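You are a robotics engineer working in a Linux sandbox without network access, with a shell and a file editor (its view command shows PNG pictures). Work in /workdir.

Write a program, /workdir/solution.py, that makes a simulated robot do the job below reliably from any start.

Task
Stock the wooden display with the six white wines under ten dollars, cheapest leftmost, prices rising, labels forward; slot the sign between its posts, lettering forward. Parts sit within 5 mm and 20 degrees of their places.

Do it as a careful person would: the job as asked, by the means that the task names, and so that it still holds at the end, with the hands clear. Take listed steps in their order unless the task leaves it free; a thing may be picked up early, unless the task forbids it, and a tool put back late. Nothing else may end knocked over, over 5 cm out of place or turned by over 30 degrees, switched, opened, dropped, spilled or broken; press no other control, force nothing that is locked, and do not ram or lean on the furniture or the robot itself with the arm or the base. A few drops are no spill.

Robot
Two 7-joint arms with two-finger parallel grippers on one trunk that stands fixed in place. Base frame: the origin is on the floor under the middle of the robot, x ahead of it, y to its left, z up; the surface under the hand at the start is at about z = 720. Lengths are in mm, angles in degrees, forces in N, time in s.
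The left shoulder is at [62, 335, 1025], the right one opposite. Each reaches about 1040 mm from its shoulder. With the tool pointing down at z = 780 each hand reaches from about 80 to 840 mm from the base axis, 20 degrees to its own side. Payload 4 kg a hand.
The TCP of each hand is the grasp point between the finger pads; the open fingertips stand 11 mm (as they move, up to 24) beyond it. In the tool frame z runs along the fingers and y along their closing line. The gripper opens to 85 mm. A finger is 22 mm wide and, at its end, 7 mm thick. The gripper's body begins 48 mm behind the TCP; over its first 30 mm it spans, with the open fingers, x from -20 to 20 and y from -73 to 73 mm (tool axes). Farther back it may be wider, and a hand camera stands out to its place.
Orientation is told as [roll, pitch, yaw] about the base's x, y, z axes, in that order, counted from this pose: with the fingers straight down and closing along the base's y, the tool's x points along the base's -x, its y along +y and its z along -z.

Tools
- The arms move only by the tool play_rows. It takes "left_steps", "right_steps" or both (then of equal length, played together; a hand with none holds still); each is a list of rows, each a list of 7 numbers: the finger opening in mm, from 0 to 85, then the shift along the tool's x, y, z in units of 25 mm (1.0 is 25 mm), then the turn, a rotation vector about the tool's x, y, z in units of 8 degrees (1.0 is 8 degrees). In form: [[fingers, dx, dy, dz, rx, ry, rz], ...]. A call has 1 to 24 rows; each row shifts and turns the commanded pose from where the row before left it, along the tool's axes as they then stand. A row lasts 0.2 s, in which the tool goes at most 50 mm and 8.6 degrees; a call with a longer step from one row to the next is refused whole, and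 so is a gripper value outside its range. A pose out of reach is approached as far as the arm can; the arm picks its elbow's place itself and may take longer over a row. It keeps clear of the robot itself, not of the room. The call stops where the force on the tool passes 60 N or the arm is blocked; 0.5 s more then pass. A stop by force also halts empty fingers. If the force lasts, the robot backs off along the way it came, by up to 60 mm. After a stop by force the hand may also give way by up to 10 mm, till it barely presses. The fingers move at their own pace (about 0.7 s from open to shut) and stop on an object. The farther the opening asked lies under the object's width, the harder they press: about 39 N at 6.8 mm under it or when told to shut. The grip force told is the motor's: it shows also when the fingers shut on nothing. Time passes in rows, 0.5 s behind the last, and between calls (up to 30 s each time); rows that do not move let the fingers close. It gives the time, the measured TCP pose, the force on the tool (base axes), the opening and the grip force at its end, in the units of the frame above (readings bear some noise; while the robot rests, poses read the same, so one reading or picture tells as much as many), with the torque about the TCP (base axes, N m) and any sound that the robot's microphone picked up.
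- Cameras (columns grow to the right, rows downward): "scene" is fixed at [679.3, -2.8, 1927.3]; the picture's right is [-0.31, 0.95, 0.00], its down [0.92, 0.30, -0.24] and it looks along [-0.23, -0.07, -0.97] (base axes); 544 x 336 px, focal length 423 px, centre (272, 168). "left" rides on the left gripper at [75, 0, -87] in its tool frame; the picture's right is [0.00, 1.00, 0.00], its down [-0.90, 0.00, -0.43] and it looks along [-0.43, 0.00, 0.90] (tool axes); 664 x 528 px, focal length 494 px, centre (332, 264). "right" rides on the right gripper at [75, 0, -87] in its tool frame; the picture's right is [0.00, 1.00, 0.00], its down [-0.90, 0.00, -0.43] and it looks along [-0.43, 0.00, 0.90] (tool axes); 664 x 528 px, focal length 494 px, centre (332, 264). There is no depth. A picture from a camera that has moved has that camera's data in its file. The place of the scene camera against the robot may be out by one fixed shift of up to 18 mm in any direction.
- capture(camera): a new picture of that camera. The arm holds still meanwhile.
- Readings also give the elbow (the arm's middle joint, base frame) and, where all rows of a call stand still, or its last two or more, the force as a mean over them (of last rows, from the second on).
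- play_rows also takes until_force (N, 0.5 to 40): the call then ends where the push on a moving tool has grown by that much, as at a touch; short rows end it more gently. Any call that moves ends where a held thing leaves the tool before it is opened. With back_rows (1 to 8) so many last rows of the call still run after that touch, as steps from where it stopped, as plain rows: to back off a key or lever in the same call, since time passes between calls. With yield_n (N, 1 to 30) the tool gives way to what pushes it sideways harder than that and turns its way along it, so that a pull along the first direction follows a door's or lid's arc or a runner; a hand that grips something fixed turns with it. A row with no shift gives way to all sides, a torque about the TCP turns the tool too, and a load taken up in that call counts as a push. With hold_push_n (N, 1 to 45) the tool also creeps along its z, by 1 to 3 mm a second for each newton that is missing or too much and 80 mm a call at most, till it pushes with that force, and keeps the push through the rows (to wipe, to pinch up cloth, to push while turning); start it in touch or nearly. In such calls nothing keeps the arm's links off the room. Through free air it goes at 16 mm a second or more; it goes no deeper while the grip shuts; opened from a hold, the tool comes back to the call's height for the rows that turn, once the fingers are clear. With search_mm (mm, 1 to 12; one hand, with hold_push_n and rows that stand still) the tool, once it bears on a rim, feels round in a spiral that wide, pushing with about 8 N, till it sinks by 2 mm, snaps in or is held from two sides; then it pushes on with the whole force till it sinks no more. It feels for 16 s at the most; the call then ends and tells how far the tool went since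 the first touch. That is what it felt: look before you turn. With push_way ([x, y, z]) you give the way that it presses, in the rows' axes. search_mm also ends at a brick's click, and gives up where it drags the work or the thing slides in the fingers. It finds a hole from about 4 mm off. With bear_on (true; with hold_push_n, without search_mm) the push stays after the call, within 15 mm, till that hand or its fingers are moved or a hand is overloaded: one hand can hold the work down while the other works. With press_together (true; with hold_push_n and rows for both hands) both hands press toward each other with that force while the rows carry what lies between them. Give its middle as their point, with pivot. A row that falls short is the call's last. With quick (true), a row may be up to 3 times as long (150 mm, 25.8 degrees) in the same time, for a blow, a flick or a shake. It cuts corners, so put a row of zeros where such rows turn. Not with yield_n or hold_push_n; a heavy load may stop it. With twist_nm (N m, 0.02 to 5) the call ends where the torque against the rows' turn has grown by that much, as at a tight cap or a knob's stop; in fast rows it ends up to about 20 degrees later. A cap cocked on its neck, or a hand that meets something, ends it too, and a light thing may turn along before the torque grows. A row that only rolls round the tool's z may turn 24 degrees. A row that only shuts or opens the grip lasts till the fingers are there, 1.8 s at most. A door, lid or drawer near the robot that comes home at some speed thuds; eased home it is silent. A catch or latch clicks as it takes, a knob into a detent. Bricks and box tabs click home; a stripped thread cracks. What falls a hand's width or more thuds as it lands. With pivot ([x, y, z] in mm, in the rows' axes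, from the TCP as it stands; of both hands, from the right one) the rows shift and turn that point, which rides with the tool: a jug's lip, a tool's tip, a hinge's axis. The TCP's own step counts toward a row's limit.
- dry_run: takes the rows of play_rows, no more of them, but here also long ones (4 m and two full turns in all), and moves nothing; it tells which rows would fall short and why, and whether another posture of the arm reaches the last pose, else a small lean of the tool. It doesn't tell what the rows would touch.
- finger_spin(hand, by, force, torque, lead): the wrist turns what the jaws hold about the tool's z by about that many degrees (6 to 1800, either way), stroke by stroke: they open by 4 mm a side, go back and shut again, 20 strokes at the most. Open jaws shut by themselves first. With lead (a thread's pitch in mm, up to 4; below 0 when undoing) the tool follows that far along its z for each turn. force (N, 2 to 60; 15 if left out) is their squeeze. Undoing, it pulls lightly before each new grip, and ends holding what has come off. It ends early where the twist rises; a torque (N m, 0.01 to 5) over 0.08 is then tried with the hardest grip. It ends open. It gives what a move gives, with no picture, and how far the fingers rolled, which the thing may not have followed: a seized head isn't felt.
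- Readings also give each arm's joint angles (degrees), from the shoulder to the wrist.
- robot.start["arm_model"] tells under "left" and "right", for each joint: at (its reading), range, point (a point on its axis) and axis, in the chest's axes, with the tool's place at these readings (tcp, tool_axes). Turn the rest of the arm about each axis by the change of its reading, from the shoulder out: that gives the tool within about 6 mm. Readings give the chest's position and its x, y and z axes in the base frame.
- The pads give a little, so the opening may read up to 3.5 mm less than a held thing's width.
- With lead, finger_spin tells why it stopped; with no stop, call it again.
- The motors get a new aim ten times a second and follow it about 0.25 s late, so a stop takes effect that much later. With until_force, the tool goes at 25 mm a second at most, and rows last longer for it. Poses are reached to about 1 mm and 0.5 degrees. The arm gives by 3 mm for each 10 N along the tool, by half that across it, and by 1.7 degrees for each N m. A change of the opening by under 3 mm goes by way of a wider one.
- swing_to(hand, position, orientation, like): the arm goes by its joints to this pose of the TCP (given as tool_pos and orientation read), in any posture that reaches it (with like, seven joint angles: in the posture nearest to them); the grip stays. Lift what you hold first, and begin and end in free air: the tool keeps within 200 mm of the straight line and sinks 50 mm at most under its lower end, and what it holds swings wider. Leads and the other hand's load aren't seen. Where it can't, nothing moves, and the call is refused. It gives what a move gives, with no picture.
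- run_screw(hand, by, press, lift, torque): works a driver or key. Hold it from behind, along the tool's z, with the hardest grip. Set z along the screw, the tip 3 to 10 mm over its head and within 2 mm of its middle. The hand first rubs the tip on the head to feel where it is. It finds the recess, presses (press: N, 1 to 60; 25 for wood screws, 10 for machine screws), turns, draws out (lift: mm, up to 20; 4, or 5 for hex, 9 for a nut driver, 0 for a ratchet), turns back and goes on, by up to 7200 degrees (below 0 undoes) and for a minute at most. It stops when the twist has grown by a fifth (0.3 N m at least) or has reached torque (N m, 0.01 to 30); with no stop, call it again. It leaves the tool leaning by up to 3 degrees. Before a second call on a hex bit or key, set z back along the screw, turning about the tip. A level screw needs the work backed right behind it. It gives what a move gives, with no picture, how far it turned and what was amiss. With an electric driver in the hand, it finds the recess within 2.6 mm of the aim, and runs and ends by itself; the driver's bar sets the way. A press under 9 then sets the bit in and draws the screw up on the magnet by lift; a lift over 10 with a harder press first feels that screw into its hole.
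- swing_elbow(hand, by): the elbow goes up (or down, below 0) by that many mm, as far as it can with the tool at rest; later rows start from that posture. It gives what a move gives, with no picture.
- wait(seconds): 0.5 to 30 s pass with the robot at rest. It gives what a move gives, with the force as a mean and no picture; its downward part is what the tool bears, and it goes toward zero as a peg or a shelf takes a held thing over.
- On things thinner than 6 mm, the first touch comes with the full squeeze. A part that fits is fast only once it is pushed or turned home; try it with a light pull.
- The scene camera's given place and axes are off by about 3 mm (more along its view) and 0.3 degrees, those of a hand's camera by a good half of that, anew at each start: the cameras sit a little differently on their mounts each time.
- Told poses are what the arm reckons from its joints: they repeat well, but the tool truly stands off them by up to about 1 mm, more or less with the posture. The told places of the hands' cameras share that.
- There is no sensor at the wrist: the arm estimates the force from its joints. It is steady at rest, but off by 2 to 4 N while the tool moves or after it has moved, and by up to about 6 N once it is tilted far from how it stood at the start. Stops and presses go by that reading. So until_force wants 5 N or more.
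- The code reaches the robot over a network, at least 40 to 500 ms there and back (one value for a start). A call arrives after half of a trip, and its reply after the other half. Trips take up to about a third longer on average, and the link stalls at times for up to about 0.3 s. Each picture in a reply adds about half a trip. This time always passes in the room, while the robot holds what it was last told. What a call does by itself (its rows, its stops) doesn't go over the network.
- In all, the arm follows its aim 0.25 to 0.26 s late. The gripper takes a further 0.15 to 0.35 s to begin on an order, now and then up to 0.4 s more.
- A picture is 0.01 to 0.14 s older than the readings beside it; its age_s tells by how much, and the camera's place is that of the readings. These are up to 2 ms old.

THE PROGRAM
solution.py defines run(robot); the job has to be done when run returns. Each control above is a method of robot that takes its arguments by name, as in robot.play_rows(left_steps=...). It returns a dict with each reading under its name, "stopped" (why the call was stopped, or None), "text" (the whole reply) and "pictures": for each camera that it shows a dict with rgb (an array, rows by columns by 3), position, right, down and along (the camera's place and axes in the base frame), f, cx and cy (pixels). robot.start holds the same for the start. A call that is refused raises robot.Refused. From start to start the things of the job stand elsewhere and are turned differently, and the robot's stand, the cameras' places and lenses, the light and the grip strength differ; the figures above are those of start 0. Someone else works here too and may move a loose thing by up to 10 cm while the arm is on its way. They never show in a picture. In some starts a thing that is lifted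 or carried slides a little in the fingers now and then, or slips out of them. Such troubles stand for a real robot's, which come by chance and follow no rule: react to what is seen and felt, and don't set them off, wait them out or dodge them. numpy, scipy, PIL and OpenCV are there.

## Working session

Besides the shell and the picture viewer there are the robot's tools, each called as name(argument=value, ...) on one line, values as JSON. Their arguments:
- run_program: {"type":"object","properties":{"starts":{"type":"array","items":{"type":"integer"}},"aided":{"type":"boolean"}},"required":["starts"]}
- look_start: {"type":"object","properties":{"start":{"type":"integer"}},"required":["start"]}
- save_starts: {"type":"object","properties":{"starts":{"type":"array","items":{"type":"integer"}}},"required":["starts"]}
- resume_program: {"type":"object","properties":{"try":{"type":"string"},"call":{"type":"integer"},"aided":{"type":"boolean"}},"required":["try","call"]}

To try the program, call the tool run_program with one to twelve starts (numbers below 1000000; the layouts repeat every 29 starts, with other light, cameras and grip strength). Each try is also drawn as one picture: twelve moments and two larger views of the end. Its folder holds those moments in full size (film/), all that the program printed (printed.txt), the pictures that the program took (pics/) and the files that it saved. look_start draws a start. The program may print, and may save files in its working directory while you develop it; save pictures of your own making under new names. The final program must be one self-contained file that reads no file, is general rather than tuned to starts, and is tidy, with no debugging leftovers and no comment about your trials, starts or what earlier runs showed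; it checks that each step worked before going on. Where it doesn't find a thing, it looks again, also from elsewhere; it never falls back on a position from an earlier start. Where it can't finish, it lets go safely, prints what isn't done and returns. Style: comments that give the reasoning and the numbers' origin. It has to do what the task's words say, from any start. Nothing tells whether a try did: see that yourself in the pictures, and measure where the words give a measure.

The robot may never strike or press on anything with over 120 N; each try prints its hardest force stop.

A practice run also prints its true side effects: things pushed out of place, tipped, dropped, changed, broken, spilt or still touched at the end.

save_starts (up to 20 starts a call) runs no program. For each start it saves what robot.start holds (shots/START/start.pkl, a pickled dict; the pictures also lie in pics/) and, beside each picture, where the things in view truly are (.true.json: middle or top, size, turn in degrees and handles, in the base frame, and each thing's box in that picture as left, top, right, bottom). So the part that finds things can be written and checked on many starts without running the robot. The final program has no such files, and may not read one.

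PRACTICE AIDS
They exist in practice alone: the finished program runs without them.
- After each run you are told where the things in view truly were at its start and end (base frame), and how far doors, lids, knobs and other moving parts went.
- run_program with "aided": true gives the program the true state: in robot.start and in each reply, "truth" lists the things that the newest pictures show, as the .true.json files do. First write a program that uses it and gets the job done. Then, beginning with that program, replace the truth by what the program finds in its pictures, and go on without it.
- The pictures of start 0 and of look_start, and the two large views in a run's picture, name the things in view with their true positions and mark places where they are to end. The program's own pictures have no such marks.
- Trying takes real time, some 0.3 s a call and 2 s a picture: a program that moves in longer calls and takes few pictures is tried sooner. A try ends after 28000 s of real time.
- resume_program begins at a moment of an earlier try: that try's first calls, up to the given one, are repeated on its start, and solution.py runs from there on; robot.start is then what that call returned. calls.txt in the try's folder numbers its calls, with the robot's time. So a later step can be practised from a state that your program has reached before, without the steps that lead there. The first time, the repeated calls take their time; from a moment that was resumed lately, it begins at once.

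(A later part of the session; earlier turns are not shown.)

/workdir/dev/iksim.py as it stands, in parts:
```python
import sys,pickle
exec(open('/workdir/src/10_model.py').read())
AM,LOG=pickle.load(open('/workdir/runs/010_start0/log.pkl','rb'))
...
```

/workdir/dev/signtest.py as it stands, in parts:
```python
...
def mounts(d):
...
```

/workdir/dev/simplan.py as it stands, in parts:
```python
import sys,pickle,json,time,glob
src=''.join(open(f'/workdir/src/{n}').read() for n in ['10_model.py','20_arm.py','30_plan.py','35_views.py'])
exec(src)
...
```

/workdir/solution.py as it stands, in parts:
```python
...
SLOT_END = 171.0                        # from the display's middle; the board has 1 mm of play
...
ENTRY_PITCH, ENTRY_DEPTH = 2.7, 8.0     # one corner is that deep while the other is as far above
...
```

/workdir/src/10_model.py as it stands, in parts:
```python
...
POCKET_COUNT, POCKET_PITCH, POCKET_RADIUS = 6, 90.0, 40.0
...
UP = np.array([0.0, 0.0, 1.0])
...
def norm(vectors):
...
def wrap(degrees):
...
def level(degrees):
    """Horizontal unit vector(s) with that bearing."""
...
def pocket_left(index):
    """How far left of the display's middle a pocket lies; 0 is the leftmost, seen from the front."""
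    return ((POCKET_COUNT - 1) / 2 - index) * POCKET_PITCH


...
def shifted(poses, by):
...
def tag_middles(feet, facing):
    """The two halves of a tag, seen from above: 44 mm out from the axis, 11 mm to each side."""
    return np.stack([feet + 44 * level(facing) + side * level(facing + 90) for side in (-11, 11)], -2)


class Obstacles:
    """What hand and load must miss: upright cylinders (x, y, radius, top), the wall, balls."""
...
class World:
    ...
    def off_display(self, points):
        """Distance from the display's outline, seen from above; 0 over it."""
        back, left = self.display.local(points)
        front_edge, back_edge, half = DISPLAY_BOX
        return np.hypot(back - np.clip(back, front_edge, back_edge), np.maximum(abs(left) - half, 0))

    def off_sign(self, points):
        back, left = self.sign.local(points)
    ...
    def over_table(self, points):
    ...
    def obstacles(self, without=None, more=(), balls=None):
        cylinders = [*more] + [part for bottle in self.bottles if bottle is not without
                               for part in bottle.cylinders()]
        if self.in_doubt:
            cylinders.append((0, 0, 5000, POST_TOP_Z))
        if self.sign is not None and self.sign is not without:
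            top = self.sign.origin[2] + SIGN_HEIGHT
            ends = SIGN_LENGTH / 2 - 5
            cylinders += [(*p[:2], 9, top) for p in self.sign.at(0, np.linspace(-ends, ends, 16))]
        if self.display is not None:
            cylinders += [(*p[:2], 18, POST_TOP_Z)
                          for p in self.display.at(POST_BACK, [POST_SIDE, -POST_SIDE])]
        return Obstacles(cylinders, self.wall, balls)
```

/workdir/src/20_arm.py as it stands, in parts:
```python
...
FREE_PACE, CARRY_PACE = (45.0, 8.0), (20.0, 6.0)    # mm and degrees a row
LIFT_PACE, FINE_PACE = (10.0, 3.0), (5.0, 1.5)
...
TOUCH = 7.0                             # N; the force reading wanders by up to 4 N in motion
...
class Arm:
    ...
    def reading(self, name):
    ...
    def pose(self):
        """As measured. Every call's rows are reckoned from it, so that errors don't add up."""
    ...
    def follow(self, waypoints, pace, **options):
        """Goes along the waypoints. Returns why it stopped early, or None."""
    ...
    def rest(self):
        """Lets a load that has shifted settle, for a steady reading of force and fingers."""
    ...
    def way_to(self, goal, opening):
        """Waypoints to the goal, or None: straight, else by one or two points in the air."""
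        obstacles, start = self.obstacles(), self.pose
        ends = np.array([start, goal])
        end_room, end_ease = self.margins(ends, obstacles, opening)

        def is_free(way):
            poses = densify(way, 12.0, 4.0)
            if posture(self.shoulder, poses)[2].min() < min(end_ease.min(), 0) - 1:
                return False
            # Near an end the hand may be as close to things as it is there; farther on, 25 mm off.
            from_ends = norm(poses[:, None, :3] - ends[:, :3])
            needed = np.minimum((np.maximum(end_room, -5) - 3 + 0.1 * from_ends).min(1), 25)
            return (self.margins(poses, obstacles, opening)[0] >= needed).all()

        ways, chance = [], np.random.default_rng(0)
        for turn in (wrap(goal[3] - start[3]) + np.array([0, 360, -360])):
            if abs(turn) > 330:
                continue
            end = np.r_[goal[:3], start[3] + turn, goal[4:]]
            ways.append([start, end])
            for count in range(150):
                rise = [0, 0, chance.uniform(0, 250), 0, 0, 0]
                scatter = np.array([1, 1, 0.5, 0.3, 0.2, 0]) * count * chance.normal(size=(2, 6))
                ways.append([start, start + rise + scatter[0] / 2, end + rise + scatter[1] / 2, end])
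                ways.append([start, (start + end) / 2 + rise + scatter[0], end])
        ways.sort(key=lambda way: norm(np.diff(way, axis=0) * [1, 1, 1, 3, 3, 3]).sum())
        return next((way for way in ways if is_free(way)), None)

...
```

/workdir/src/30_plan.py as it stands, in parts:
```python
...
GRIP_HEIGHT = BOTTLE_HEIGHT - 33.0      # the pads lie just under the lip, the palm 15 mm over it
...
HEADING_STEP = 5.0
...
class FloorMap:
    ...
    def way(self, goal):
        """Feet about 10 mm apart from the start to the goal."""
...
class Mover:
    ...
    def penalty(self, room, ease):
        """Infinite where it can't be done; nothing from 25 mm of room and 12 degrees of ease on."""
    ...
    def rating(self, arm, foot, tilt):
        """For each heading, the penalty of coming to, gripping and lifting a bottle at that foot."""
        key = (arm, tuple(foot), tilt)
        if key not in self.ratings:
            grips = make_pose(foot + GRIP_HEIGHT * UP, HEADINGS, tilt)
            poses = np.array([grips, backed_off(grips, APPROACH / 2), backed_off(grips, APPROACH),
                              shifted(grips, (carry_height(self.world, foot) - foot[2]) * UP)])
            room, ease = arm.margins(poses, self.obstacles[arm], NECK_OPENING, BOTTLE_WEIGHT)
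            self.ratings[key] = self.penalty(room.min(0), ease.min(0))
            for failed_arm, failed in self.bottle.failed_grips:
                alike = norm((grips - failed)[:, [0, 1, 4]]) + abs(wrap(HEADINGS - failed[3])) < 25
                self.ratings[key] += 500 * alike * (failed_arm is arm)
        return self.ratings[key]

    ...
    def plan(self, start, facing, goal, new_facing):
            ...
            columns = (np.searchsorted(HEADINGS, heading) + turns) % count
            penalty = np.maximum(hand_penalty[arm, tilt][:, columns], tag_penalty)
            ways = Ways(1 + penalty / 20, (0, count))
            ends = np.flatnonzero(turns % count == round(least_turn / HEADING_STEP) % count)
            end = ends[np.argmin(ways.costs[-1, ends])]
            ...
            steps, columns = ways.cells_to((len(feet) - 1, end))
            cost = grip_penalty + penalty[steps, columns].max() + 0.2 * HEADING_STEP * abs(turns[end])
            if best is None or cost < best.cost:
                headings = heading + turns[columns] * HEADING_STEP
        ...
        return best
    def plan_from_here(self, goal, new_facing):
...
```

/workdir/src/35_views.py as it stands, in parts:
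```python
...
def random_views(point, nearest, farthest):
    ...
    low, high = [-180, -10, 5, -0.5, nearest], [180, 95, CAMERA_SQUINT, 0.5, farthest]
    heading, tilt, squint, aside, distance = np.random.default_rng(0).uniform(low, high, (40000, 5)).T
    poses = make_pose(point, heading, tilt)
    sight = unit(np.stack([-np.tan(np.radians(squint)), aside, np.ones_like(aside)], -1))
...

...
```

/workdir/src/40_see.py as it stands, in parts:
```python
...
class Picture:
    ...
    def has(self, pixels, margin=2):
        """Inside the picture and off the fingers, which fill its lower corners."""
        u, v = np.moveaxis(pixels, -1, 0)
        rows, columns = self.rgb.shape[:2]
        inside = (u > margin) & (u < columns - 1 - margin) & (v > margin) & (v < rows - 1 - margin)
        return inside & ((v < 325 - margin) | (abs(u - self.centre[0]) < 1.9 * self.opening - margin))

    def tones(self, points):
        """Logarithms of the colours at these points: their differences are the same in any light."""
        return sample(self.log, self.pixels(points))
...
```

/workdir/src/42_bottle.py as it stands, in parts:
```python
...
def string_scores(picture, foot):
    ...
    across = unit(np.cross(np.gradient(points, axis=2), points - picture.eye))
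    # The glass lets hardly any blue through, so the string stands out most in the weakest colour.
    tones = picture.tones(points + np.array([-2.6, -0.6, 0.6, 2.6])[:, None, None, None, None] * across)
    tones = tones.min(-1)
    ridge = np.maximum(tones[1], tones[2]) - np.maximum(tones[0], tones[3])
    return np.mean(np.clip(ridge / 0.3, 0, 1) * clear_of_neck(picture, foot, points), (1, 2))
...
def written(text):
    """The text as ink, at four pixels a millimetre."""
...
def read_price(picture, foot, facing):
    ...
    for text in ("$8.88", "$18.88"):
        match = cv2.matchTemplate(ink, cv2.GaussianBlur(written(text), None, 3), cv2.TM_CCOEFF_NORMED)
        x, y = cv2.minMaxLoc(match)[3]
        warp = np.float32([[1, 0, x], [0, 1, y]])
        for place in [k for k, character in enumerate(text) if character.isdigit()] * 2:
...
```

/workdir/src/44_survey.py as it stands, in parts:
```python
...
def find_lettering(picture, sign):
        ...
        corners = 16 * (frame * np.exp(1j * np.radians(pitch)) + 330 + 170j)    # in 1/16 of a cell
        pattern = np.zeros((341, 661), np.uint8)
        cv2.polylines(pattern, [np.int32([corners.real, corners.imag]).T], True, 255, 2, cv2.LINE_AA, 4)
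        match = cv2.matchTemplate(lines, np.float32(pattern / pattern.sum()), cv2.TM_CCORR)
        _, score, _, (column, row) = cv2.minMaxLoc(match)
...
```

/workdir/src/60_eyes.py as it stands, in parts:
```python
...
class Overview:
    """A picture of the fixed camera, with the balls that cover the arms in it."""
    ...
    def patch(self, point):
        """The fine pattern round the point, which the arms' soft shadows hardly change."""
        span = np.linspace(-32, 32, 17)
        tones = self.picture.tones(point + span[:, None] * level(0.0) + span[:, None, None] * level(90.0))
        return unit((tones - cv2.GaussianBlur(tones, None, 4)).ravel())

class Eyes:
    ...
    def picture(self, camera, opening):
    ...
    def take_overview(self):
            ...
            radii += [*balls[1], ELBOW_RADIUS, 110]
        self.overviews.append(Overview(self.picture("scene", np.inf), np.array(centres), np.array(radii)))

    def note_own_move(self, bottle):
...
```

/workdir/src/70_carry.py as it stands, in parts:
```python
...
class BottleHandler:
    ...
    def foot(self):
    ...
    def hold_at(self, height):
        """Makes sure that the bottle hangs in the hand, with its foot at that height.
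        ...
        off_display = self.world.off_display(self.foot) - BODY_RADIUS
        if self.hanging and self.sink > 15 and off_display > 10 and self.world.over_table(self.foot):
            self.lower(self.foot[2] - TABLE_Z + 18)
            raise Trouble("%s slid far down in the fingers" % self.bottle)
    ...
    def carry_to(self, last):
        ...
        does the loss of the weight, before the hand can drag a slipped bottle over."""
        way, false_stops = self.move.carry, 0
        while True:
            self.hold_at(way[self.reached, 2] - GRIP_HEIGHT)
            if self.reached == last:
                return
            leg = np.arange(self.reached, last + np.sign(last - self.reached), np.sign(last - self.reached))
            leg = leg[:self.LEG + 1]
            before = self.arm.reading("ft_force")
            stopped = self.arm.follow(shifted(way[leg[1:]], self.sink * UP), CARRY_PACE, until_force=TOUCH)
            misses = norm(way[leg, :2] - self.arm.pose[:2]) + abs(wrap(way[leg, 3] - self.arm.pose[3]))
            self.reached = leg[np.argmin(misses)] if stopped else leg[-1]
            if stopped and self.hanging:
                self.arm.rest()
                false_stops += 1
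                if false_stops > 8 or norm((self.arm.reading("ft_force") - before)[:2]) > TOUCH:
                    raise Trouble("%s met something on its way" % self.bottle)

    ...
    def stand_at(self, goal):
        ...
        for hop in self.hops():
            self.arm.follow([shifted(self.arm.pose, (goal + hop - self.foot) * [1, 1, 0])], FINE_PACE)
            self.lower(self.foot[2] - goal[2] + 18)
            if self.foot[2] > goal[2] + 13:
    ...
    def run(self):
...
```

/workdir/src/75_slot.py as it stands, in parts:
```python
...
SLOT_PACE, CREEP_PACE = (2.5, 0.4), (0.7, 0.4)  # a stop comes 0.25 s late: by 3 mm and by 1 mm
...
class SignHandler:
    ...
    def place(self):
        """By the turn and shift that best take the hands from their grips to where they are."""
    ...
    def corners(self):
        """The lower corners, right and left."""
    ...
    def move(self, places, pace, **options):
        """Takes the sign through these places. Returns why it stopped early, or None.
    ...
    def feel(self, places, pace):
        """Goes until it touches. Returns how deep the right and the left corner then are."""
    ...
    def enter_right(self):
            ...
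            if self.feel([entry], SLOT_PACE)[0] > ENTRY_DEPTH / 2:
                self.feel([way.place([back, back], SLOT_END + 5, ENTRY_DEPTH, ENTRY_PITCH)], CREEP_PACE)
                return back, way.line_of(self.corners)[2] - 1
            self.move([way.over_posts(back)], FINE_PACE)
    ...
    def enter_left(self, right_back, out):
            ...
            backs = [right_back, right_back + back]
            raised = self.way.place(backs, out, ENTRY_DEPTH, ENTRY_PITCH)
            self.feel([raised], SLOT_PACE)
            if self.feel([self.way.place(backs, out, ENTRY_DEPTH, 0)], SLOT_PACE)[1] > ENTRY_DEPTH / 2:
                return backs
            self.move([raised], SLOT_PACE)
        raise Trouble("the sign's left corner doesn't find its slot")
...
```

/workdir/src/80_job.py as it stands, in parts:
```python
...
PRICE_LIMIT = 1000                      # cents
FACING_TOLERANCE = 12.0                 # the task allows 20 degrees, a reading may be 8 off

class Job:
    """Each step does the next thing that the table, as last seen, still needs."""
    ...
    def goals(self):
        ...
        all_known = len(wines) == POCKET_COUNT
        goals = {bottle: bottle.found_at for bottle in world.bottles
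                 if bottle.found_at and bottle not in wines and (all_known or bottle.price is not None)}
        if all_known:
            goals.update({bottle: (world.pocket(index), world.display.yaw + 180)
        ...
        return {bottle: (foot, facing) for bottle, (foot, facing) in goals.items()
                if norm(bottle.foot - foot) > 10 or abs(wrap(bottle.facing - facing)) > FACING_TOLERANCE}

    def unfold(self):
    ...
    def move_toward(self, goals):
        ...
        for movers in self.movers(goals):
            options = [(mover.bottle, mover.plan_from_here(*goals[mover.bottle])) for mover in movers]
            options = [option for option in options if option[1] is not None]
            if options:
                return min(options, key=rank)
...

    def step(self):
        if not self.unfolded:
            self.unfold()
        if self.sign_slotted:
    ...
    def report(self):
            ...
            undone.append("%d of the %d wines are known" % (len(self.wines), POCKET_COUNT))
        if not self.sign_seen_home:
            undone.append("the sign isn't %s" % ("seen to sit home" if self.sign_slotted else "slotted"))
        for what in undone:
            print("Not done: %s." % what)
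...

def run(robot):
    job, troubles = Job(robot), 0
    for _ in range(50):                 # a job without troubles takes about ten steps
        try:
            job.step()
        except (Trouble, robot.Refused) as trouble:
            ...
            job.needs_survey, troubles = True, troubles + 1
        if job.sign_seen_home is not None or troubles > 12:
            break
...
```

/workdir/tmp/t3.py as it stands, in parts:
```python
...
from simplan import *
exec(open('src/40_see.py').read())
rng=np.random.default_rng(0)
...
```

```bash
cd /workdir && cp -r src tmp/src_before_tidy && cat > src/00_doc.py <<'E'
"""Stocks the wooden display with the six white wines under ten dollars and slots its sign.

1. Survey. Both hand cameras look over the table. The pockets' rims give the display, the caps give
   the bottles, the tags' strings give the way that each label faces and the shoulders' colour tells
   white from red. The same pictures calibrate the cameras' mounts.
2. Prices. Each white wine's tag is read from close by; a bottle that hides its tag is turned first.
3. Bottles. Each is gripped under its lip, carried low along a planned way while it is turned, and
   lowered into its pocket by touch. Left and forward are as seen from the display's front.
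4. Sign. After another survey has found all six in place, both hands lift the sign and feel it into
   its slots, corner by corner. A last picture checks that it sits home with its lettering forward.

A step that fails raises Trouble: the hands put down what they hold, the table is surveyed anew and
the job goes on from what is seen then. Lengths are in mm and angles in degrees, in the base frame.
"""
E
python - <<'E'
def sub(f, a, b):
    f = 'src/' + f
    s = open(f).read(); assert s.count(a) == 1, (f, a); open(f, 'w').write(s.replace(a, b))
sub('10_model.py', '''"""How far left of the display's middle a pocket lies; 0 is the leftmost, seen from the front."""''', '''"""How far left of the display's middle a pocket lies, seen from the front; 0 is leftmost."""''')
sub('10_model.py', '''    return np.stack([feet + 44 * level(facing) + side * level(facing + 90) for side in (-11, 11)], -2)
''', '''    middle = feet + 44 * level(facing)
    return np.stack([middle + side * level(facing + 90) for side in (-11, 11)], -2)
''')
sub('10_model.py', '''        return np.hypot(back - np.clip(back, front_edge, back_edge), np.maximum(abs(left) - half, 0))
''', '''        return np.hypot(back - np.clip(back, front_edge, back_edge),
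                        left - np.clip(left, -half, half))
''')
sub('20_arm.py', '''                ways.append([start, start + rise + scatter[0] / 2, end + rise + scatter[1] / 2, end])
''', '''                ways.append([start, *(np.array([start, end]) + rise + scatter / 2), end])
''')
sub('30_plan.py', '''"""For each heading, the penalty of coming to, gripping and lifting a bottle at that foot."""''', '''"""For each heading, the penalty of coming to, gripping and lifting a bottle there."""''')
sub('30_plan.py', '''            cost = grip_penalty + penalty[steps, columns].max() + 0.2 * HEADING_STEP * abs(turns[end])
''', '''            turn = HEADING_STEP * abs(turns[end])
            cost = grip_penalty + penalty[steps, columns].max() + 0.2 * turn
''')
sub('35_views.py', '''    heading, tilt, squint, aside, distance = np.random.default_rng(0).uniform(low, high, (40000, 5)).T
''', '''    draws = np.random.default_rng(0).uniform(low, high, (40000, 5))
    heading, tilt, squint, aside, distance = draws.T
''')
sub('40_see.py', '''        """Inside the picture and off the fingers, which fill its lower corners."""
''', '''        """Inside the picture and off the fingers, which fill its lower corners: from row 325 down,
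        they leave 1.9 pixels free on each side of the middle for each mm of opening."""
''')
sub('40_see.py', '''        return inside & ((v < 325 - margin) | (abs(u - self.centre[0]) < 1.9 * self.opening - margin))
''', '''        between_fingers = abs(u - self.centre[0]) < 1.9 * self.opening - margin
        return inside & ((v < 325 - margin) | between_fingers)
''')
sub('40_see.py', '''"""Logarithms of the colours at these points: their differences are the same in any light."""''', '''"""Logarithms of the colours at these points: their differences hold in any light."""''')
sub('42_bottle.py', '''    # The glass lets hardly any blue through, so the string stands out most in the weakest colour.
    tones = picture.tones(points + np.array([-2.6, -0.6, 0.6, 2.6])[:, None, None, None, None] * across)
    tones = tones.min(-1)
''', '''    # The glass lets hardly any blue through, so the string stands out most in the weakest colour.
    tones = [picture.tones(points + aside * across).min(-1) for aside in (-2.6, -0.6, 0.6, 2.6)]
''')
sub('42_bottle.py', '''        match = cv2.matchTemplate(ink, cv2.GaussianBlur(written(text), None, 3), cv2.TM_CCOEFF_NORMED)
        x, y = cv2.minMaxLoc(match)[3]
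''', '''        smudge = cv2.GaussianBlur(written(text), None, 3)
        x, y = cv2.minMaxLoc(cv2.matchTemplate(ink, smudge, cv2.TM_CCOEFF_NORMED))[3]
''')
sub('44_survey.py', '''        pattern = np.zeros((341, 661), np.uint8)
        cv2.polylines(pattern, [np.int32([corners.real, corners.imag]).T], True, 255, 2, cv2.LINE_AA, 4)
''', '''        pattern, outline = np.zeros((341, 661), np.uint8), np.int32([corners.real, corners.imag]).T
        cv2.polylines(pattern, [outline], True, 255, 2, cv2.LINE_AA, 4)
''')
sub('60_eyes.py', '''        span = np.linspace(-32, 32, 17)
        tones = self.picture.tones(point + span[:, None] * level(0.0) + span[:, None, None] * level(90.0))
''', '''        span = np.linspace(-32, 32, 17)[:, None]
        tones = self.picture.tones(point + span * level(0.0) + span[:, None] * level(90.0))
''')
sub('60_eyes.py', '''        self.overviews.append(Overview(self.picture("scene", np.inf), np.array(centres), np.array(radii)))
''', '''        picture = self.picture("scene", opening=np.inf)         # no fingers stand before it
        self.overviews.append(Overview(picture, np.array(centres), np.array(radii)))
''')
sub('70_carry.py', '''        if self.hanging and self.sink > 15 and off_display > 10 and self.world.over_table(self.foot):
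''', '''        over_bare_table = off_display > 10 and self.world.over_table(self.foot)
        if self.hanging and self.sink > 15 and over_bare_table:
''')
sub('70_carry.py', '''        way, false_stops = self.move.carry, 0
        while True:
            self.hold_at(way[self.reached, 2] - GRIP_HEIGHT)
            if self.reached == last:
                return
            leg = np.arange(self.reached, last + np.sign(last - self.reached), np.sign(last - self.reached))
            leg = leg[:self.LEG + 1]
            before = self.arm.reading("ft_force")
            stopped = self.arm.follow(shifted(way[leg[1:]], self.sink * UP), CARRY_PACE, until_force=TOUCH)
            misses = norm(way[leg, :2] - self.arm.pose[:2]) + abs(wrap(way[leg, 3] - self.arm.pose[3]))
            self.reached = leg[np.argmin(misses)] if stopped else leg[-1]
            if stopped and self.hanging:
                self.arm.rest()
                false_stops += 1
                if false_stops > 8 or norm((self.arm.reading("ft_force") - before)[:2]) > TOUCH:
''', '''        arm, way, false_stops = self.arm, self.move.carry, 0
        while True:
            self.hold_at(way[self.reached, 2] - GRIP_HEIGHT)
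            if self.reached == last:
                return
            step = np.sign(last - self.reached)
            leg = np.arange(self.reached, last + step, step)[:self.LEG + 1]
            poses, before = shifted(way[leg[1:]], self.sink * UP), arm.reading("ft_force")
            stopped = arm.follow(poses, CARRY_PACE, until_force=TOUCH)
            misses = norm(way[leg, :2] - arm.pose[:2]) + abs(wrap(way[leg, 3] - arm.pose[3]))
            self.reached = leg[np.argmin(misses)] if stopped else leg[-1]
            if stopped and self.hanging:
                arm.rest()
                false_stops += 1
                if false_stops > 8 or norm((arm.reading("ft_force") - before)[:2]) > TOUCH:
''')
sub('70_carry.py', '''            self.arm.follow([shifted(self.arm.pose, (goal + hop - self.foot) * [1, 1, 0])], FINE_PACE)
''', '''            aside = (goal + hop - self.foot) * [1, 1, 0]
            self.arm.follow([shifted(self.arm.pose, aside)], FINE_PACE)
''')
sub('75_slot.py', '''                self.feel([way.place([back, back], SLOT_END + 5, ENTRY_DEPTH, ENTRY_PITCH)], CREEP_PACE)
''', '''                past_end = way.place([back, back], SLOT_END + 5, ENTRY_DEPTH, ENTRY_PITCH)
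                self.feel([past_end], CREEP_PACE)
''')
sub('75_slot.py', '''            raised = self.way.place(backs, out, ENTRY_DEPTH, ENTRY_PITCH)
            self.feel([raised], SLOT_PACE)
            if self.feel([self.way.place(backs, out, ENTRY_DEPTH, 0)], SLOT_PACE)[1] > ENTRY_DEPTH / 2:
''', '''            raised = self.way.place(backs, out, ENTRY_DEPTH, ENTRY_PITCH)
            lowered = self.way.place(backs, out, ENTRY_DEPTH, 0)
            self.feel([raised], SLOT_PACE)
            if self.feel([lowered], SLOT_PACE)[1] > ENTRY_DEPTH / 2:
''')
sub('80_job.py', '''        goals = {bottle: bottle.found_at for bottle in world.bottles
                 if bottle.found_at and bottle not in wines and (all_known or bottle.price is not None)}
''', '''        ruled_out = [bottle for bottle in world.bottles
                     if bottle not in wines and (all_known or bottle.price is not None)]
        goals = {bottle: bottle.found_at for bottle in ruled_out if bottle.found_at}
''')
sub('80_job.py', '''                if norm(bottle.foot - foot) > 10 or abs(wrap(bottle.facing - facing)) > FACING_TOLERANCE}
''', '''                if norm(bottle.foot - foot) > PLACE_TOLERANCE
                or abs(wrap(bottle.facing - facing)) > FACING_TOLERANCE}
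''')
sub('80_job.py', '''FACING_TOLERANCE = 12.0 ''', '''PLACE_TOLERANCE = 10.0                  # a pocket holds a bottle within 2.5 mm, or not at all
FACING_TOLERANCE = 12.0 ''')
sub('80_job.py', '''            options = [(mover.bottle, mover.plan_from_here(*goals[mover.bottle])) for mover in movers]
            options = [option for option in options if option[1] is not None]
''', '''            moves = {mover.bottle: mover.plan_from_here(*goals[mover.bottle]) for mover in movers}
            options = [(bottle, move) for bottle, move in moves.items() if move is not None]
''')
sub('80_job.py', '''        if not self.sign_seen_home:
            undone.append("the sign isn't %s" % ("seen to sit home" if self.sign_slotted else "slotted"))
''', '''        if not self.sign_slotted:
            undone.append("the sign isn't slotted")
        elif not self.sign_seen_home:
            undone.append("the sign isn't seen to sit home with its lettering forward")
''')
sub('80_job.py', '''    def step(self):
''', '''    def step(self):
        """The bottles come first: the sign would stand in the way of the hands that carry them."""
''')
sub('80_job.py', '''def run(robot):
    job, troubles = Job(robot), 0
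    for _ in range(50):                 # a job without troubles takes about ten steps
''', '''def run(robot):
    """A job without troubles takes about ten steps. It is given up after two troubles a bottle."""
    job, troubles = Job(robot), 0
    for _ in range(50):
''')
sub('80_job.py', "troubles > 12:", "troubles > 2 * POCKET_COUNT:")
sub('10_model.py', '''        return Obstacles(cylinders, self.wall, balls)

''', '''        return Obstacles(cylinders, self.wall, balls)
''')
E
awk 'length > 100 {print FILENAME":"FNR": "$0}' src/*.py; sh build.sh; grep -n -i "trial\|start [0-9]\|run [0-9]\|debug\|earlier run\|TODO" solution.py | head
```

```text
2132 solution.py
```

run_program(starts=[31,61,34,37,41,43,44,47,77,58,93,74])

```text
start 31: the program ran to its end; ended at 535 s after 308 calls; force stops 0; side effects: none; picture: runs/042_start31/film.png
truly, at the start (base frame, mm): pinot gris bottle middle [340.0, 472.0, 868.0], turned 132.0 degrees; riesling bottle middle [386.0, -151.0, 868.0], turned 159.0 degrees; chenin blanc bottle middle [526.0, -559.0, 868.0], turned 57.0 degrees; chardonnay bottle middle [377.0, 228.0, 868.0], turned -164.0 degrees; sauvignon blanc bottle middle [502.0, 298.0, 868.0], turned 140.0 degrees; viognier bottle middle [481.0, -388.0, 868.0], turned -87.0 degrees; chalkboard sign middle [315.0, -35.0, 773.0], turned -90.0 degrees; merlot bottle middle [289.0, 343.0, 868.0], turned -76.0 degrees; muscadet bottle middle [289.0, -283.0, 868.0], turned -114.0 degrees; semillon bottle middle [480.0, 452.0, 868.0], turned -60.0 degrees
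truly, at the end (base frame, mm): pinot gris bottle middle [517.0, 188.0, 886.0], turned -88.0 degrees; riesling bottle middle [517.0, 99.0, 886.0], turned -91.0 degrees; chenin blanc bottle middle [518.0, 11.0, 886.0], turned -87.0 degrees; chardonnay bottle middle [517.0, -81.0, 886.0], turned -90.0 degrees; sauvignon blanc bottle middle [518.0, -172.0, 886.0], turned -88.0 degrees; viognier bottle middle [521.0, -261.0, 886.0], turned -90.0 degrees; chalkboard sign middle [599.0, -36.0, 1093.0], turned -90.0 degrees; semillon bottle middle [480.0, 452.0, 868.0], turned -60.0 degrees; merlot bottle middle [289.0, 343.0, 868.0], turned -76.0 degrees
Done: from the left $5.99, $6.99, $7.49, $8.49, $8.99, $9.79, and the sign is up.

start 61: the program ran to its end; ended at 583 s after 338 calls; force stops 0; side effects: none; picture: runs/042_start61/film.png
truly, at the start (base frame, mm): pinot gris bottle middle [406.0, 334.0, 868.0], turned 161.0 degrees; riesling bottle middle [408.0, -302.0, 868.0], turned 0.0 degrees; chenin blanc bottle middle [693.0, -292.0, 868.0], turned -71.0 degrees; chardonnay bottle middle [404.0, 111.0, 868.0], turned -87.0 degrees; sauvignon blanc bottle middle [776.0, 283.0, 868.0], turned 4.0 degrees; viognier bottle middle [509.0, -463.0, 868.0], turned -43.0 degrees; chalkboard sign middle [315.0, 15.0, 773.0], turned -90.0 degrees; muscadet bottle middle [289.0, -233.0, 868.0], turned -114.0 degrees; merlot bottle middle [289.0, 393.0, 868.0], turned -76.0 degrees; semillon bottle middle [480.0, 502.0, 868.0], turned -60.0 degrees
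truly, at the end (base frame, mm): pinot gris bottle middle [519.0, 241.0, 886.0], turned -93.0 degrees; riesling bottle middle [519.0, 150.0, 886.0], turned -89.0 degrees; chenin blanc bottle middle [518.0, 61.0, 886.0], turned -91.0 degrees; chardonnay bottle middle [521.0, -31.0, 886.0], turned -94.0 degrees; sauvignon blanc bottle middle [518.0, -118.0, 886.0], turned -91.0 degrees; viognier bottle middle [519.0, -212.0, 886.0], turned -88.0 degrees; chalkboard sign middle [601.0, 14.0, 1092.0], turned -90.0 degrees; semillon bottle middle [480.0, 502.0, 868.0], turned -60.0 degrees; merlot bottle middle [289.0, 393.0, 868.0], turned -76.0 degrees
Done: from the left $5.99, $6.99, $7.49, $8.49, $8.99, $9.79, and the sign is up.

start 34: the program ran to its end; ended at 751 s after 354 calls; force stops 0; side effects: none; picture: runs/042_start34/film.png
truly, at the start (base frame, mm): pinot gris bottle middle [382.0, 415.0, 868.0], turned 165.0 degrees; riesling bottle middle [795.0, -506.0, 868.0], turned 110.0 degrees; chenin blanc bottle middle [624.0, -471.0, 868.0], turned 69.0 degrees; chardonnay bottle middle [491.0, -64.0, 868.0], turned 12.0 degrees; sauvignon blanc bottle middle [521.0, 153.0, 868.0], turned 128.0 degrees; viognier bottle middle [496.0, -471.0, 868.0], turned -9.0 degrees; chalkboard sign middle [415.0, -85.0, 773.0], turned -90.0 degrees; merlot bottle middle [389.0, 294.0, 868.0], turned -76.0 degrees; muscadet bottle middle [389.0, -333.0, 868.0], turned -114.0 degrees; semillon bottle middle [580.0, 402.0, 868.0], turned -60.0 degrees
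truly, at the end (base frame, mm): pinot gris bottle middle [620.0, 140.0, 886.0], turned -90.0 degrees; riesling bottle middle [617.0, 49.0, 886.0], turned -91.0 degrees; chenin blanc bottle middle [618.0, -39.0, 886.0], turned -92.0 degrees; chardonnay bottle middle [617.0, -131.0, 886.0], turned -88.0 degrees; sauvignon blanc bottle middle [617.0, -219.0, 886.0], turned -89.0 degrees; viognier bottle middle [617.0, -309.0, 886.0], turned -89.0 degrees; chalkboard sign middle [700.0, -86.0, 1092.0], turned -90.0 degrees; merlot bottle middle [389.0, 294.0, 868.0], turned -76.0 degrees; gamay bottle middle [390.0, -591.0, 868.0], turned -130.0 degrees; muscadet bottle middle [389.0, -333.0, 868.0], turned -114.0 degrees; semillon bottle middle [580.0, 402.0, 868.0], turned -60.0 degrees
Done: from the left $5.99, $6.99, $7.49, $8.49, $8.99, $9.79, and the sign is up.

start 37: the program ran to its end; ended at 532 s after 298 calls; force stops 0; side effects: none; picture: runs/042_start37/film.png
truly, at the start (base frame, mm): pinot gris bottle middle [454.0, 421.0, 868.0], turned -43.0 degrees; riesling bottle middle [490.0, -309.0, 868.0], turned 50.0 degrees; chenin blanc bottle middle [706.0, -280.0, 868.0], turned -2.0 degrees; chardonnay bottle middle [433.0, 159.0, 868.0], turned 167.0 degrees; sauvignon blanc bottle middle [334.0, 301.0, 868.0], turned 104.0 degrees; viognier bottle middle [335.0, -326.0, 868.0], turned 86.0 degrees; chalkboard sign middle [315.0, 65.0, 773.0], turned -90.0 degrees; merlot bottle middle [289.0, 443.0, 868.0], turned -76.0 degrees; muscadet bottle middle [289.0, -183.0, 868.0], turned -114.0 degrees; semillon bottle middle [480.0, 552.0, 868.0], turned -60.0 degrees
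truly, at the end (base frame, mm): pinot gris bottle middle [520.0, 290.0, 886.0], turned -90.0 degrees; riesling bottle middle [518.0, 199.0, 886.0], turned -89.0 degrees; chenin blanc bottle middle [519.0, 110.0, 886.0], turned -90.0 degrees; chardonnay bottle middle [520.0, 21.0, 886.0], turned -91.0 degrees; sauvignon blanc bottle middle [519.0, -71.0, 886.0], turned -90.0 degrees; viognier bottle middle [519.0, -161.0, 886.0], turned -90.0 degrees; chalkboard sign middle [600.0, 64.0, 1092.0], turned -90.0 degrees; semillon bottle middle [480.0, 552.0, 868.0], turned -60.0 degrees; merlot bottle middle [289.0, 443.0, 868.0], turned -76.0 degrees
Done: from the left $5.99, $6.99, $7.49, $8.49, $8.99, $9.79, and the sign is up.

start 41: the program ran to its end; ended at 562 s after 312 calls; force stops 0; side effects: none; picture: runs/042_start41/film.png
truly, at the start (base frame, mm): pinot gris bottle middle [355.0, 459.0, 868.0], turned -172.0 degrees; riesling bottle middle [467.0, -149.0, 868.0], turned -103.0 degrees; chenin blanc bottle middle [743.0, -325.0, 868.0], turned 105.0 degrees; chardonnay bottle middle [478.0, 227.0, 868.0], turned 4.0 degrees; sauvignon blanc bottle middle [614.0, 300.0, 868.0], turned -41.0 degrees; viognier bottle middle [622.0, -424.0, 868.0], turned 80.0 degrees; chalkboard sign middle [365.0, -35.0, 773.0], turned -90.0 degrees; muscadet bottle middle [339.0, -283.0, 868.0], turned -114.0 degrees; merlot bottle middle [339.0, 343.0, 868.0], turned -76.0 degrees
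truly, at the end (base frame, mm): pinot gris bottle middle [570.0, 190.0, 886.0], turned -93.0 degrees; riesling bottle middle [571.0, 99.0, 886.0], turned -90.0 degrees; chenin blanc bottle middle [567.0, 10.0, 886.0], turned -91.0 degrees; chardonnay bottle middle [569.0, -80.0, 886.0], turned -93.0 degrees; sauvignon blanc bottle middle [568.0, -168.0, 886.0], turned -91.0 degrees; viognier bottle middle [570.0, -259.0, 886.0], turned -90.0 degrees; chalkboard sign middle [651.0, -36.0, 1092.0], turned -90.0 degrees; merlot bottle middle [339.0, 343.0, 868.0], turned -76.0 degrees; semillon bottle middle [530.0, 452.0, 868.0], turned -60.0 degrees; gamay bottle middle [340.0, -541.0, 868.0], turned -130.0 degrees
Done: from the left $5.99, $6.99, $7.49, $8.49, $8.99, $9.79, and the sign is up.

start 43: the program ran to its end; ended at 659 s after 349 calls; force stops 0; side effects: none; picture: runs/042_start43/film.png
truly, at the start (base frame, mm): pinot gris bottle middle [305.0, 672.0, 868.0], turned -8.0 degrees; riesling bottle middle [548.0, -183.0, 868.0], turned 134.0 degrees; chenin blanc bottle middle [333.0, -207.0, 868.0], turned 132.0 degrees; chardonnay bottle middle [351.0, 418.0, 868.0], turned 120.0 degrees; sauvignon blanc bottle middle [673.0, 336.0, 868.0], turned 146.0 degrees; viognier bottle middle [679.0, -306.0, 868.0], turned -168.0 degrees; chalkboard sign middle [315.0, 165.0, 773.0], turned -90.0 degrees; merlot bottle middle [289.0, 543.0, 868.0], turned -76.0 degrees; muscadet bottle middle [289.0, -83.0, 868.0], turned -114.0 degrees; semillon bottle middle [480.0, 652.0, 868.0], turned -60.0 degrees
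truly, at the end (base frame, mm): pinot gris bottle middle [519.0, 390.0, 886.0], turned -91.0 degrees; riesling bottle middle [518.0, 300.0, 886.0], turned -91.0 degrees; chenin blanc bottle middle [517.0, 209.0, 886.0], turned -90.0 degrees; chardonnay bottle middle [520.0, 120.0, 886.0], turned -90.0 degrees; sauvignon blanc bottle middle [519.0, 32.0, 886.0], turned -92.0 degrees; viognier bottle middle [519.0, -60.0, 886.0], turned -91.0 degrees; chalkboard sign middle [601.0, 164.0, 1092.0], turned -90.0 degrees; semillon bottle middle [480.0, 652.0, 868.0], turned -60.0 degrees; merlot bottle middle [289.0, 543.0, 868.0], turned -76.0 degrees
Trouble: the bottle for $8.49 at (525, 120) seems to have been moved.
Done: from the left $5.99, $6.99, $7.49, $8.49, $8.99, $9.79, and the sign is up.

start 44: the program ran to its end; ended at 596 s after 322 calls; force stops 0; side effects: none; picture: runs/042_start44/film.png
truly, at the start (base frame, mm): pinot gris bottle middle [403.0, 475.0, 868.0], turned -68.0 degrees; riesling bottle middle [559.0, -352.0, 868.0], turned 145.0 degrees; chenin blanc bottle middle [578.0, -538.0, 868.0], turned 72.0 degrees; chardonnay bottle middle [477.0, 72.0, 868.0], turned 148.0 degrees; sauvignon blanc bottle middle [691.0, 330.0, 868.0], turned -78.0 degrees; viognier bottle middle [330.0, -412.0, 868.0], turned 156.0 degrees; chalkboard sign middle [365.0, -35.0, 773.0], turned -90.0 degrees; muscadet bottle middle [339.0, -283.0, 868.0], turned -114.0 degrees; merlot bottle middle [339.0, 343.0, 868.0], turned -76.0 degrees
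truly, at the end (base frame, mm): pinot gris bottle middle [569.0, 188.0, 886.0], turned -90.0 degrees; riesling bottle middle [570.0, 99.0, 886.0], turned -89.0 degrees; chenin blanc bottle middle [570.0, 9.0, 886.0], turned -88.0 degrees; chardonnay bottle middle [569.0, -79.0, 886.0], turned -95.0 degrees; sauvignon blanc bottle middle [567.0, -169.0, 886.0], turned -93.0 degrees; viognier bottle middle [570.0, -261.0, 886.0], turned -90.0 degrees; chalkboard sign middle [649.0, -36.0, 1093.0], turned -90.0 degrees; merlot bottle middle [339.0, 343.0, 868.0], turned -76.0 degrees; semillon bottle middle [530.0, 452.0, 868.0], turned -60.0 degrees; gamay bottle middle [340.0, -541.0, 868.0], turned -130.0 degrees
Done: from the left $5.99, $6.99, $7.49, $8.49, $8.99, $9.79, and the sign is up.

start 47: the program ran to its end; ended at 875 s after 511 calls; force stops 0; side effects: none; picture: runs/042_start47/film.png
truly, at the start (base frame, mm): pinot gris bottle middle [442.0, 383.0, 868.0], turned -79.0 degrees; riesling bottle middle [581.0, -320.0, 868.0], turned -74.0 degrees; chenin blanc bottle middle [410.0, -351.0, 868.0], turned 178.0 degrees; chardonnay bottle middle [382.0, 147.0, 868.0], turned -90.0 degrees; sauvignon blanc bottle middle [393.0, 273.0, 868.0], turned -7.0 degrees; viognier bottle middle [290.0, -312.0, 868.0], turned -120.0 degrees; chalkboard sign middle [315.0, 65.0, 773.0], turned -90.0 degrees; muscadet bottle middle [289.0, -183.0, 868.0], turned -114.0 degrees
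truly, at the end (base frame, mm): pinot gris bottle middle [521.0, 291.0, 886.0], turned -91.0 degrees; riesling bottle middle [519.0, 200.0, 886.0], turned -93.0 degrees; chenin blanc bottle middle [519.0, 108.0, 886.0], turned -90.0 degrees; chardonnay bottle middle [519.0, 22.0, 886.0], turned -91.0 degrees; sauvignon blanc bottle middle [519.0, -71.0, 886.0], turned -91.0 degrees; viognier bottle middle [521.0, -161.0, 886.0], turned -91.0 degrees; chalkboard sign middle [600.0, 64.0, 1093.0], turned -90.0 degrees; semillon bottle middle [480.0, 552.0, 868.0], turned -60.0 degrees; merlot bottle middle [289.0, 443.0, 868.0], turned -76.0 degrees
Trouble: the bottle for $8.49 at (387, 147) slipped in the fingers.
Trouble: the bottle for $9.79 at (294, -314) slipped in the fingers.
Trouble: the bottle for $7.49 at (409, -357) slipped in the fingers.
Done: from the left $5.99, $6.99, $7.49, $8.49, $8.99, $9.79, and the sign is up.

start 77: the program ran to its end; ended at 665 s after 350 calls; force stops 0; side effects: none; picture: runs/042_start77/film.png
truly, at the start (base frame, mm): pinot gris bottle middle [395.0, 578.0, 868.0], turned 128.0 degrees; riesling bottle middle [718.0, -178.0, 868.0], turned -110.0 degrees; chenin blanc bottle middle [749.0, -398.0, 868.0], turned -79.0 degrees; chardonnay bottle middle [436.0, 45.0, 868.0], turned 177.0 degrees; sauvignon blanc bottle middle [498.0, 383.0, 868.0], turned -22.0 degrees; viognier bottle middle [556.0, -412.0, 868.0], turned -74.0 degrees; chalkboard sign middle [365.0, 65.0, 773.0], turned -90.0 degrees; muscadet bottle middle [339.0, -183.0, 868.0], turned -114.0 degrees; merlot bottle middle [339.0, 443.0, 868.0], turned -76.0 degrees
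truly, at the end (base frame, mm): pinot gris bottle middle [568.0, 290.0, 886.0], turned -90.0 degrees; riesling bottle middle [568.0, 200.0, 886.0], turned -90.0 degrees; chenin blanc bottle middle [567.0, 110.0, 886.0], turned -91.0 degrees; chardonnay bottle middle [569.0, 19.0, 886.0], turned -91.0 degrees; sauvignon blanc bottle middle [570.0, -70.0, 886.0], turned -90.0 degrees; viognier bottle middle [569.0, -161.0, 886.0], turned -91.0 degrees; chalkboard sign middle [651.0, 64.0, 1092.0], turned -90.0 degrees; merlot bottle middle [339.0, 443.0, 868.0], turned -76.0 degrees; semillon bottle middle [530.0, 552.0, 868.0], turned -60.0 degrees; gamay bottle middle [340.0, -441.0, 868.0], turned -130.0 degrees
Done: from the left $5.99, $6.99, $7.49, $8.49, $8.99, $9.79, and the sign is up.

start 58: the program ran to its end; ended at 706 s after 351 calls; force stops 0; side effects: none; picture: runs/042_start58/film.png
truly, at the start (base frame, mm): pinot gris bottle middle [494.0, 363.0, 868.0], turned -147.0 degrees; riesling bottle middle [707.0, -99.0, 868.0], turned 16.0 degrees; chenin blanc bottle middle [569.0, -493.0, 868.0], turned -171.0 degrees; chardonnay bottle middle [317.0, 275.0, 868.0], turned 80.0 degrees; sauvignon blanc bottle middle [484.0, 207.0, 868.0], turned 156.0 degrees; viognier bottle middle [472.0, -365.0, 868.0], turned 46.0 degrees; chalkboard sign middle [365.0, 15.0, 773.0], turned -90.0 degrees; muscadet bottle middle [339.0, -233.0, 868.0], turned -114.0 degrees; merlot bottle middle [339.0, 394.0, 868.0], turned -76.0 degrees
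truly, at the end (base frame, mm): pinot gris bottle middle [570.0, 240.0, 886.0], turned -91.0 degrees; riesling bottle middle [569.0, 150.0, 886.0], turned -87.0 degrees; chenin blanc bottle middle [570.0, 61.0, 886.0], turned -89.0 degrees; chardonnay bottle middle [570.0, -30.0, 886.0], turned -89.0 degrees; sauvignon blanc bottle middle [567.0, -121.0, 886.0], turned -90.0 degrees; viognier bottle middle [569.0, -211.0, 886.0], turned -91.0 degrees; chalkboard sign middle [651.0, 14.0, 1092.0], turned -90.0 degrees; merlot bottle middle [339.0, 394.0, 868.0], turned -76.0 degrees; semillon bottle middle [530.0, 502.0, 868.0], turned -60.0 degrees; gamay bottle middle [340.0, -491.0, 868.0], turned -130.0 degrees
Done: from the left $5.99, $6.99, $7.49, $8.49, $8.99, $9.79, and the sign is up.

start 93: the program ran to its end; ended at 717 s after 431 calls; force stops 0; side effects: none; picture: runs/042_start93/film.png
truly, at the start (base frame, mm): pinot gris bottle middle [412.0, 408.0, 868.0], turned 88.0 degrees; riesling bottle middle [481.0, -221.0, 868.0], turned -4.0 degrees; chenin blanc bottle middle [746.0, -237.0, 868.0], turned 104.0 degrees; chardonnay bottle middle [438.0, 156.0, 868.0], turned -12.0 degrees; sauvignon blanc bottle middle [736.0, 276.0, 868.0], turned -139.0 degrees; viognier bottle middle [639.0, -443.0, 868.0], turned -142.0 degrees; chalkboard sign middle [365.0, -85.0, 773.0], turned -90.0 degrees; merlot bottle middle [339.0, 293.0, 868.0], turned -76.0 degrees; muscadet bottle middle [339.0, -333.0, 868.0], turned -114.0 degrees; semillon bottle middle [530.0, 402.0, 868.0], turned -60.0 degrees
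truly, at the end (base frame, mm): pinot gris bottle middle [570.0, 141.0, 886.0], turned -90.0 degrees; riesling bottle middle [569.0, 49.0, 886.0], turned -90.0 degrees; chenin blanc bottle middle [568.0, -41.0, 886.0], turned -87.0 degrees; chardonnay bottle middle [568.0, -131.0, 886.0], turned -90.0 degrees; sauvignon blanc bottle middle [569.0, -221.0, 886.0], turned -85.0 degrees; viognier bottle middle [569.0, -311.0, 886.0], turned -91.0 degrees; chalkboard sign middle [651.0, -86.0, 1092.0], turned -90.0 degrees; semillon bottle middle [530.0, 402.0, 868.0], turned -60.0 degrees; merlot bottle middle [339.0, 293.0, 868.0], turned -76.0 degrees; gamay bottle middle [340.0, -591.0, 868.0], turned -130.0 degrees
Trouble: the left arm didn't get through: the hand fell short of its aim.
Done: from the left $5.99, $6.99, $7.49, $8.49, $8.99, $9.79, and the sign is up.

start 74: the program ran to its end; ended at 611 s after 347 calls; force stops 0; side effects: none; picture: runs/042_start74/film.png
truly, at the start (base frame, mm): pinot gris bottle middle [563.0, 324.0, 868.0], turned 149.0 degrees; riesling bottle middle [515.0, -358.0, 868.0], turned 158.0 degrees; chenin blanc bottle middle [666.0, -441.0, 868.0], turned 145.0 degrees; chardonnay bottle middle [447.0, 17.0, 868.0], turned -15.0 degrees; sauvignon blanc bottle middle [839.0, 239.0, 868.0], turned 30.0 degrees; viognier bottle middle [376.0, -414.0, 868.0], turned -114.0 degrees; chalkboard sign middle [365.0, -35.0, 773.0], turned -90.0 degrees; muscadet bottle middle [339.0, -283.0, 868.0], turned -114.0 degrees; merlot bottle middle [339.0, 343.0, 868.0], turned -76.0 degrees; semillon bottle middle [530.0, 452.0, 868.0], turned -60.0 degrees
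truly, at the end (base frame, mm): pinot gris bottle middle [568.0, 191.0, 886.0], turned -89.0 degrees; riesling bottle middle [570.0, 101.0, 886.0], turned -88.0 degrees; chenin blanc bottle middle [569.0, 11.0, 886.0], turned -89.0 degrees; chardonnay bottle middle [570.0, -81.0, 886.0], turned -89.0 degrees; sauvignon blanc bottle middle [570.0, -170.0, 886.0], turned -89.0 degrees; viognier bottle middle [569.0, -260.0, 886.0], turned -90.0 degrees; chalkboard sign middle [651.0, -36.0, 1092.0], turned -90.0 degrees; merlot bottle middle [339.0, 343.0, 868.0], turned -76.0 degrees; semillon bottle middle [530.0, 452.0, 868.0], turned -60.0 degrees; gamay bottle middle [340.0, -541.0, 868.0], turned -130.0 degrees
Done: from the left $5.99, $6.99, $7.49, $8.49, $8.99, $9.79, and the sign is up.
```

View /workdir/runs/042_start47/film.png

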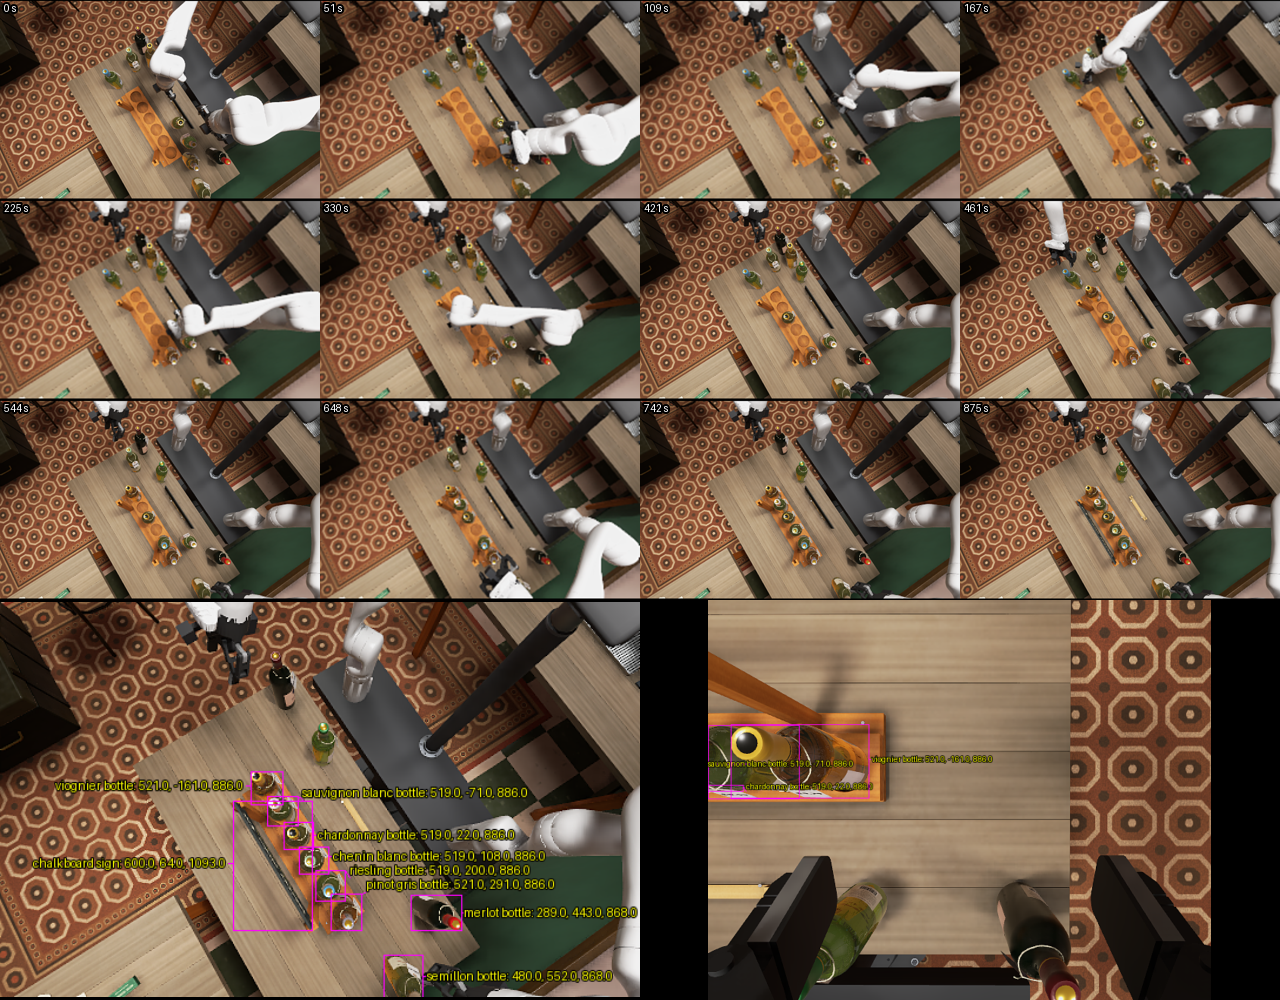

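```bash
cd /workdir && ls runs/042_start93 && head -3 runs/042_start93/calls.txt | cut -c1-300; grep -n -i "short\|block\|body" runs/042_start93/calls.txt | cut -c1-260 | head
```

```text
calls.txt
film
film.png
pics
printed.txt
solution.py
1 1.0 s play_rows
2 2.2 s play_rows
3 10.4 s swing_to
```

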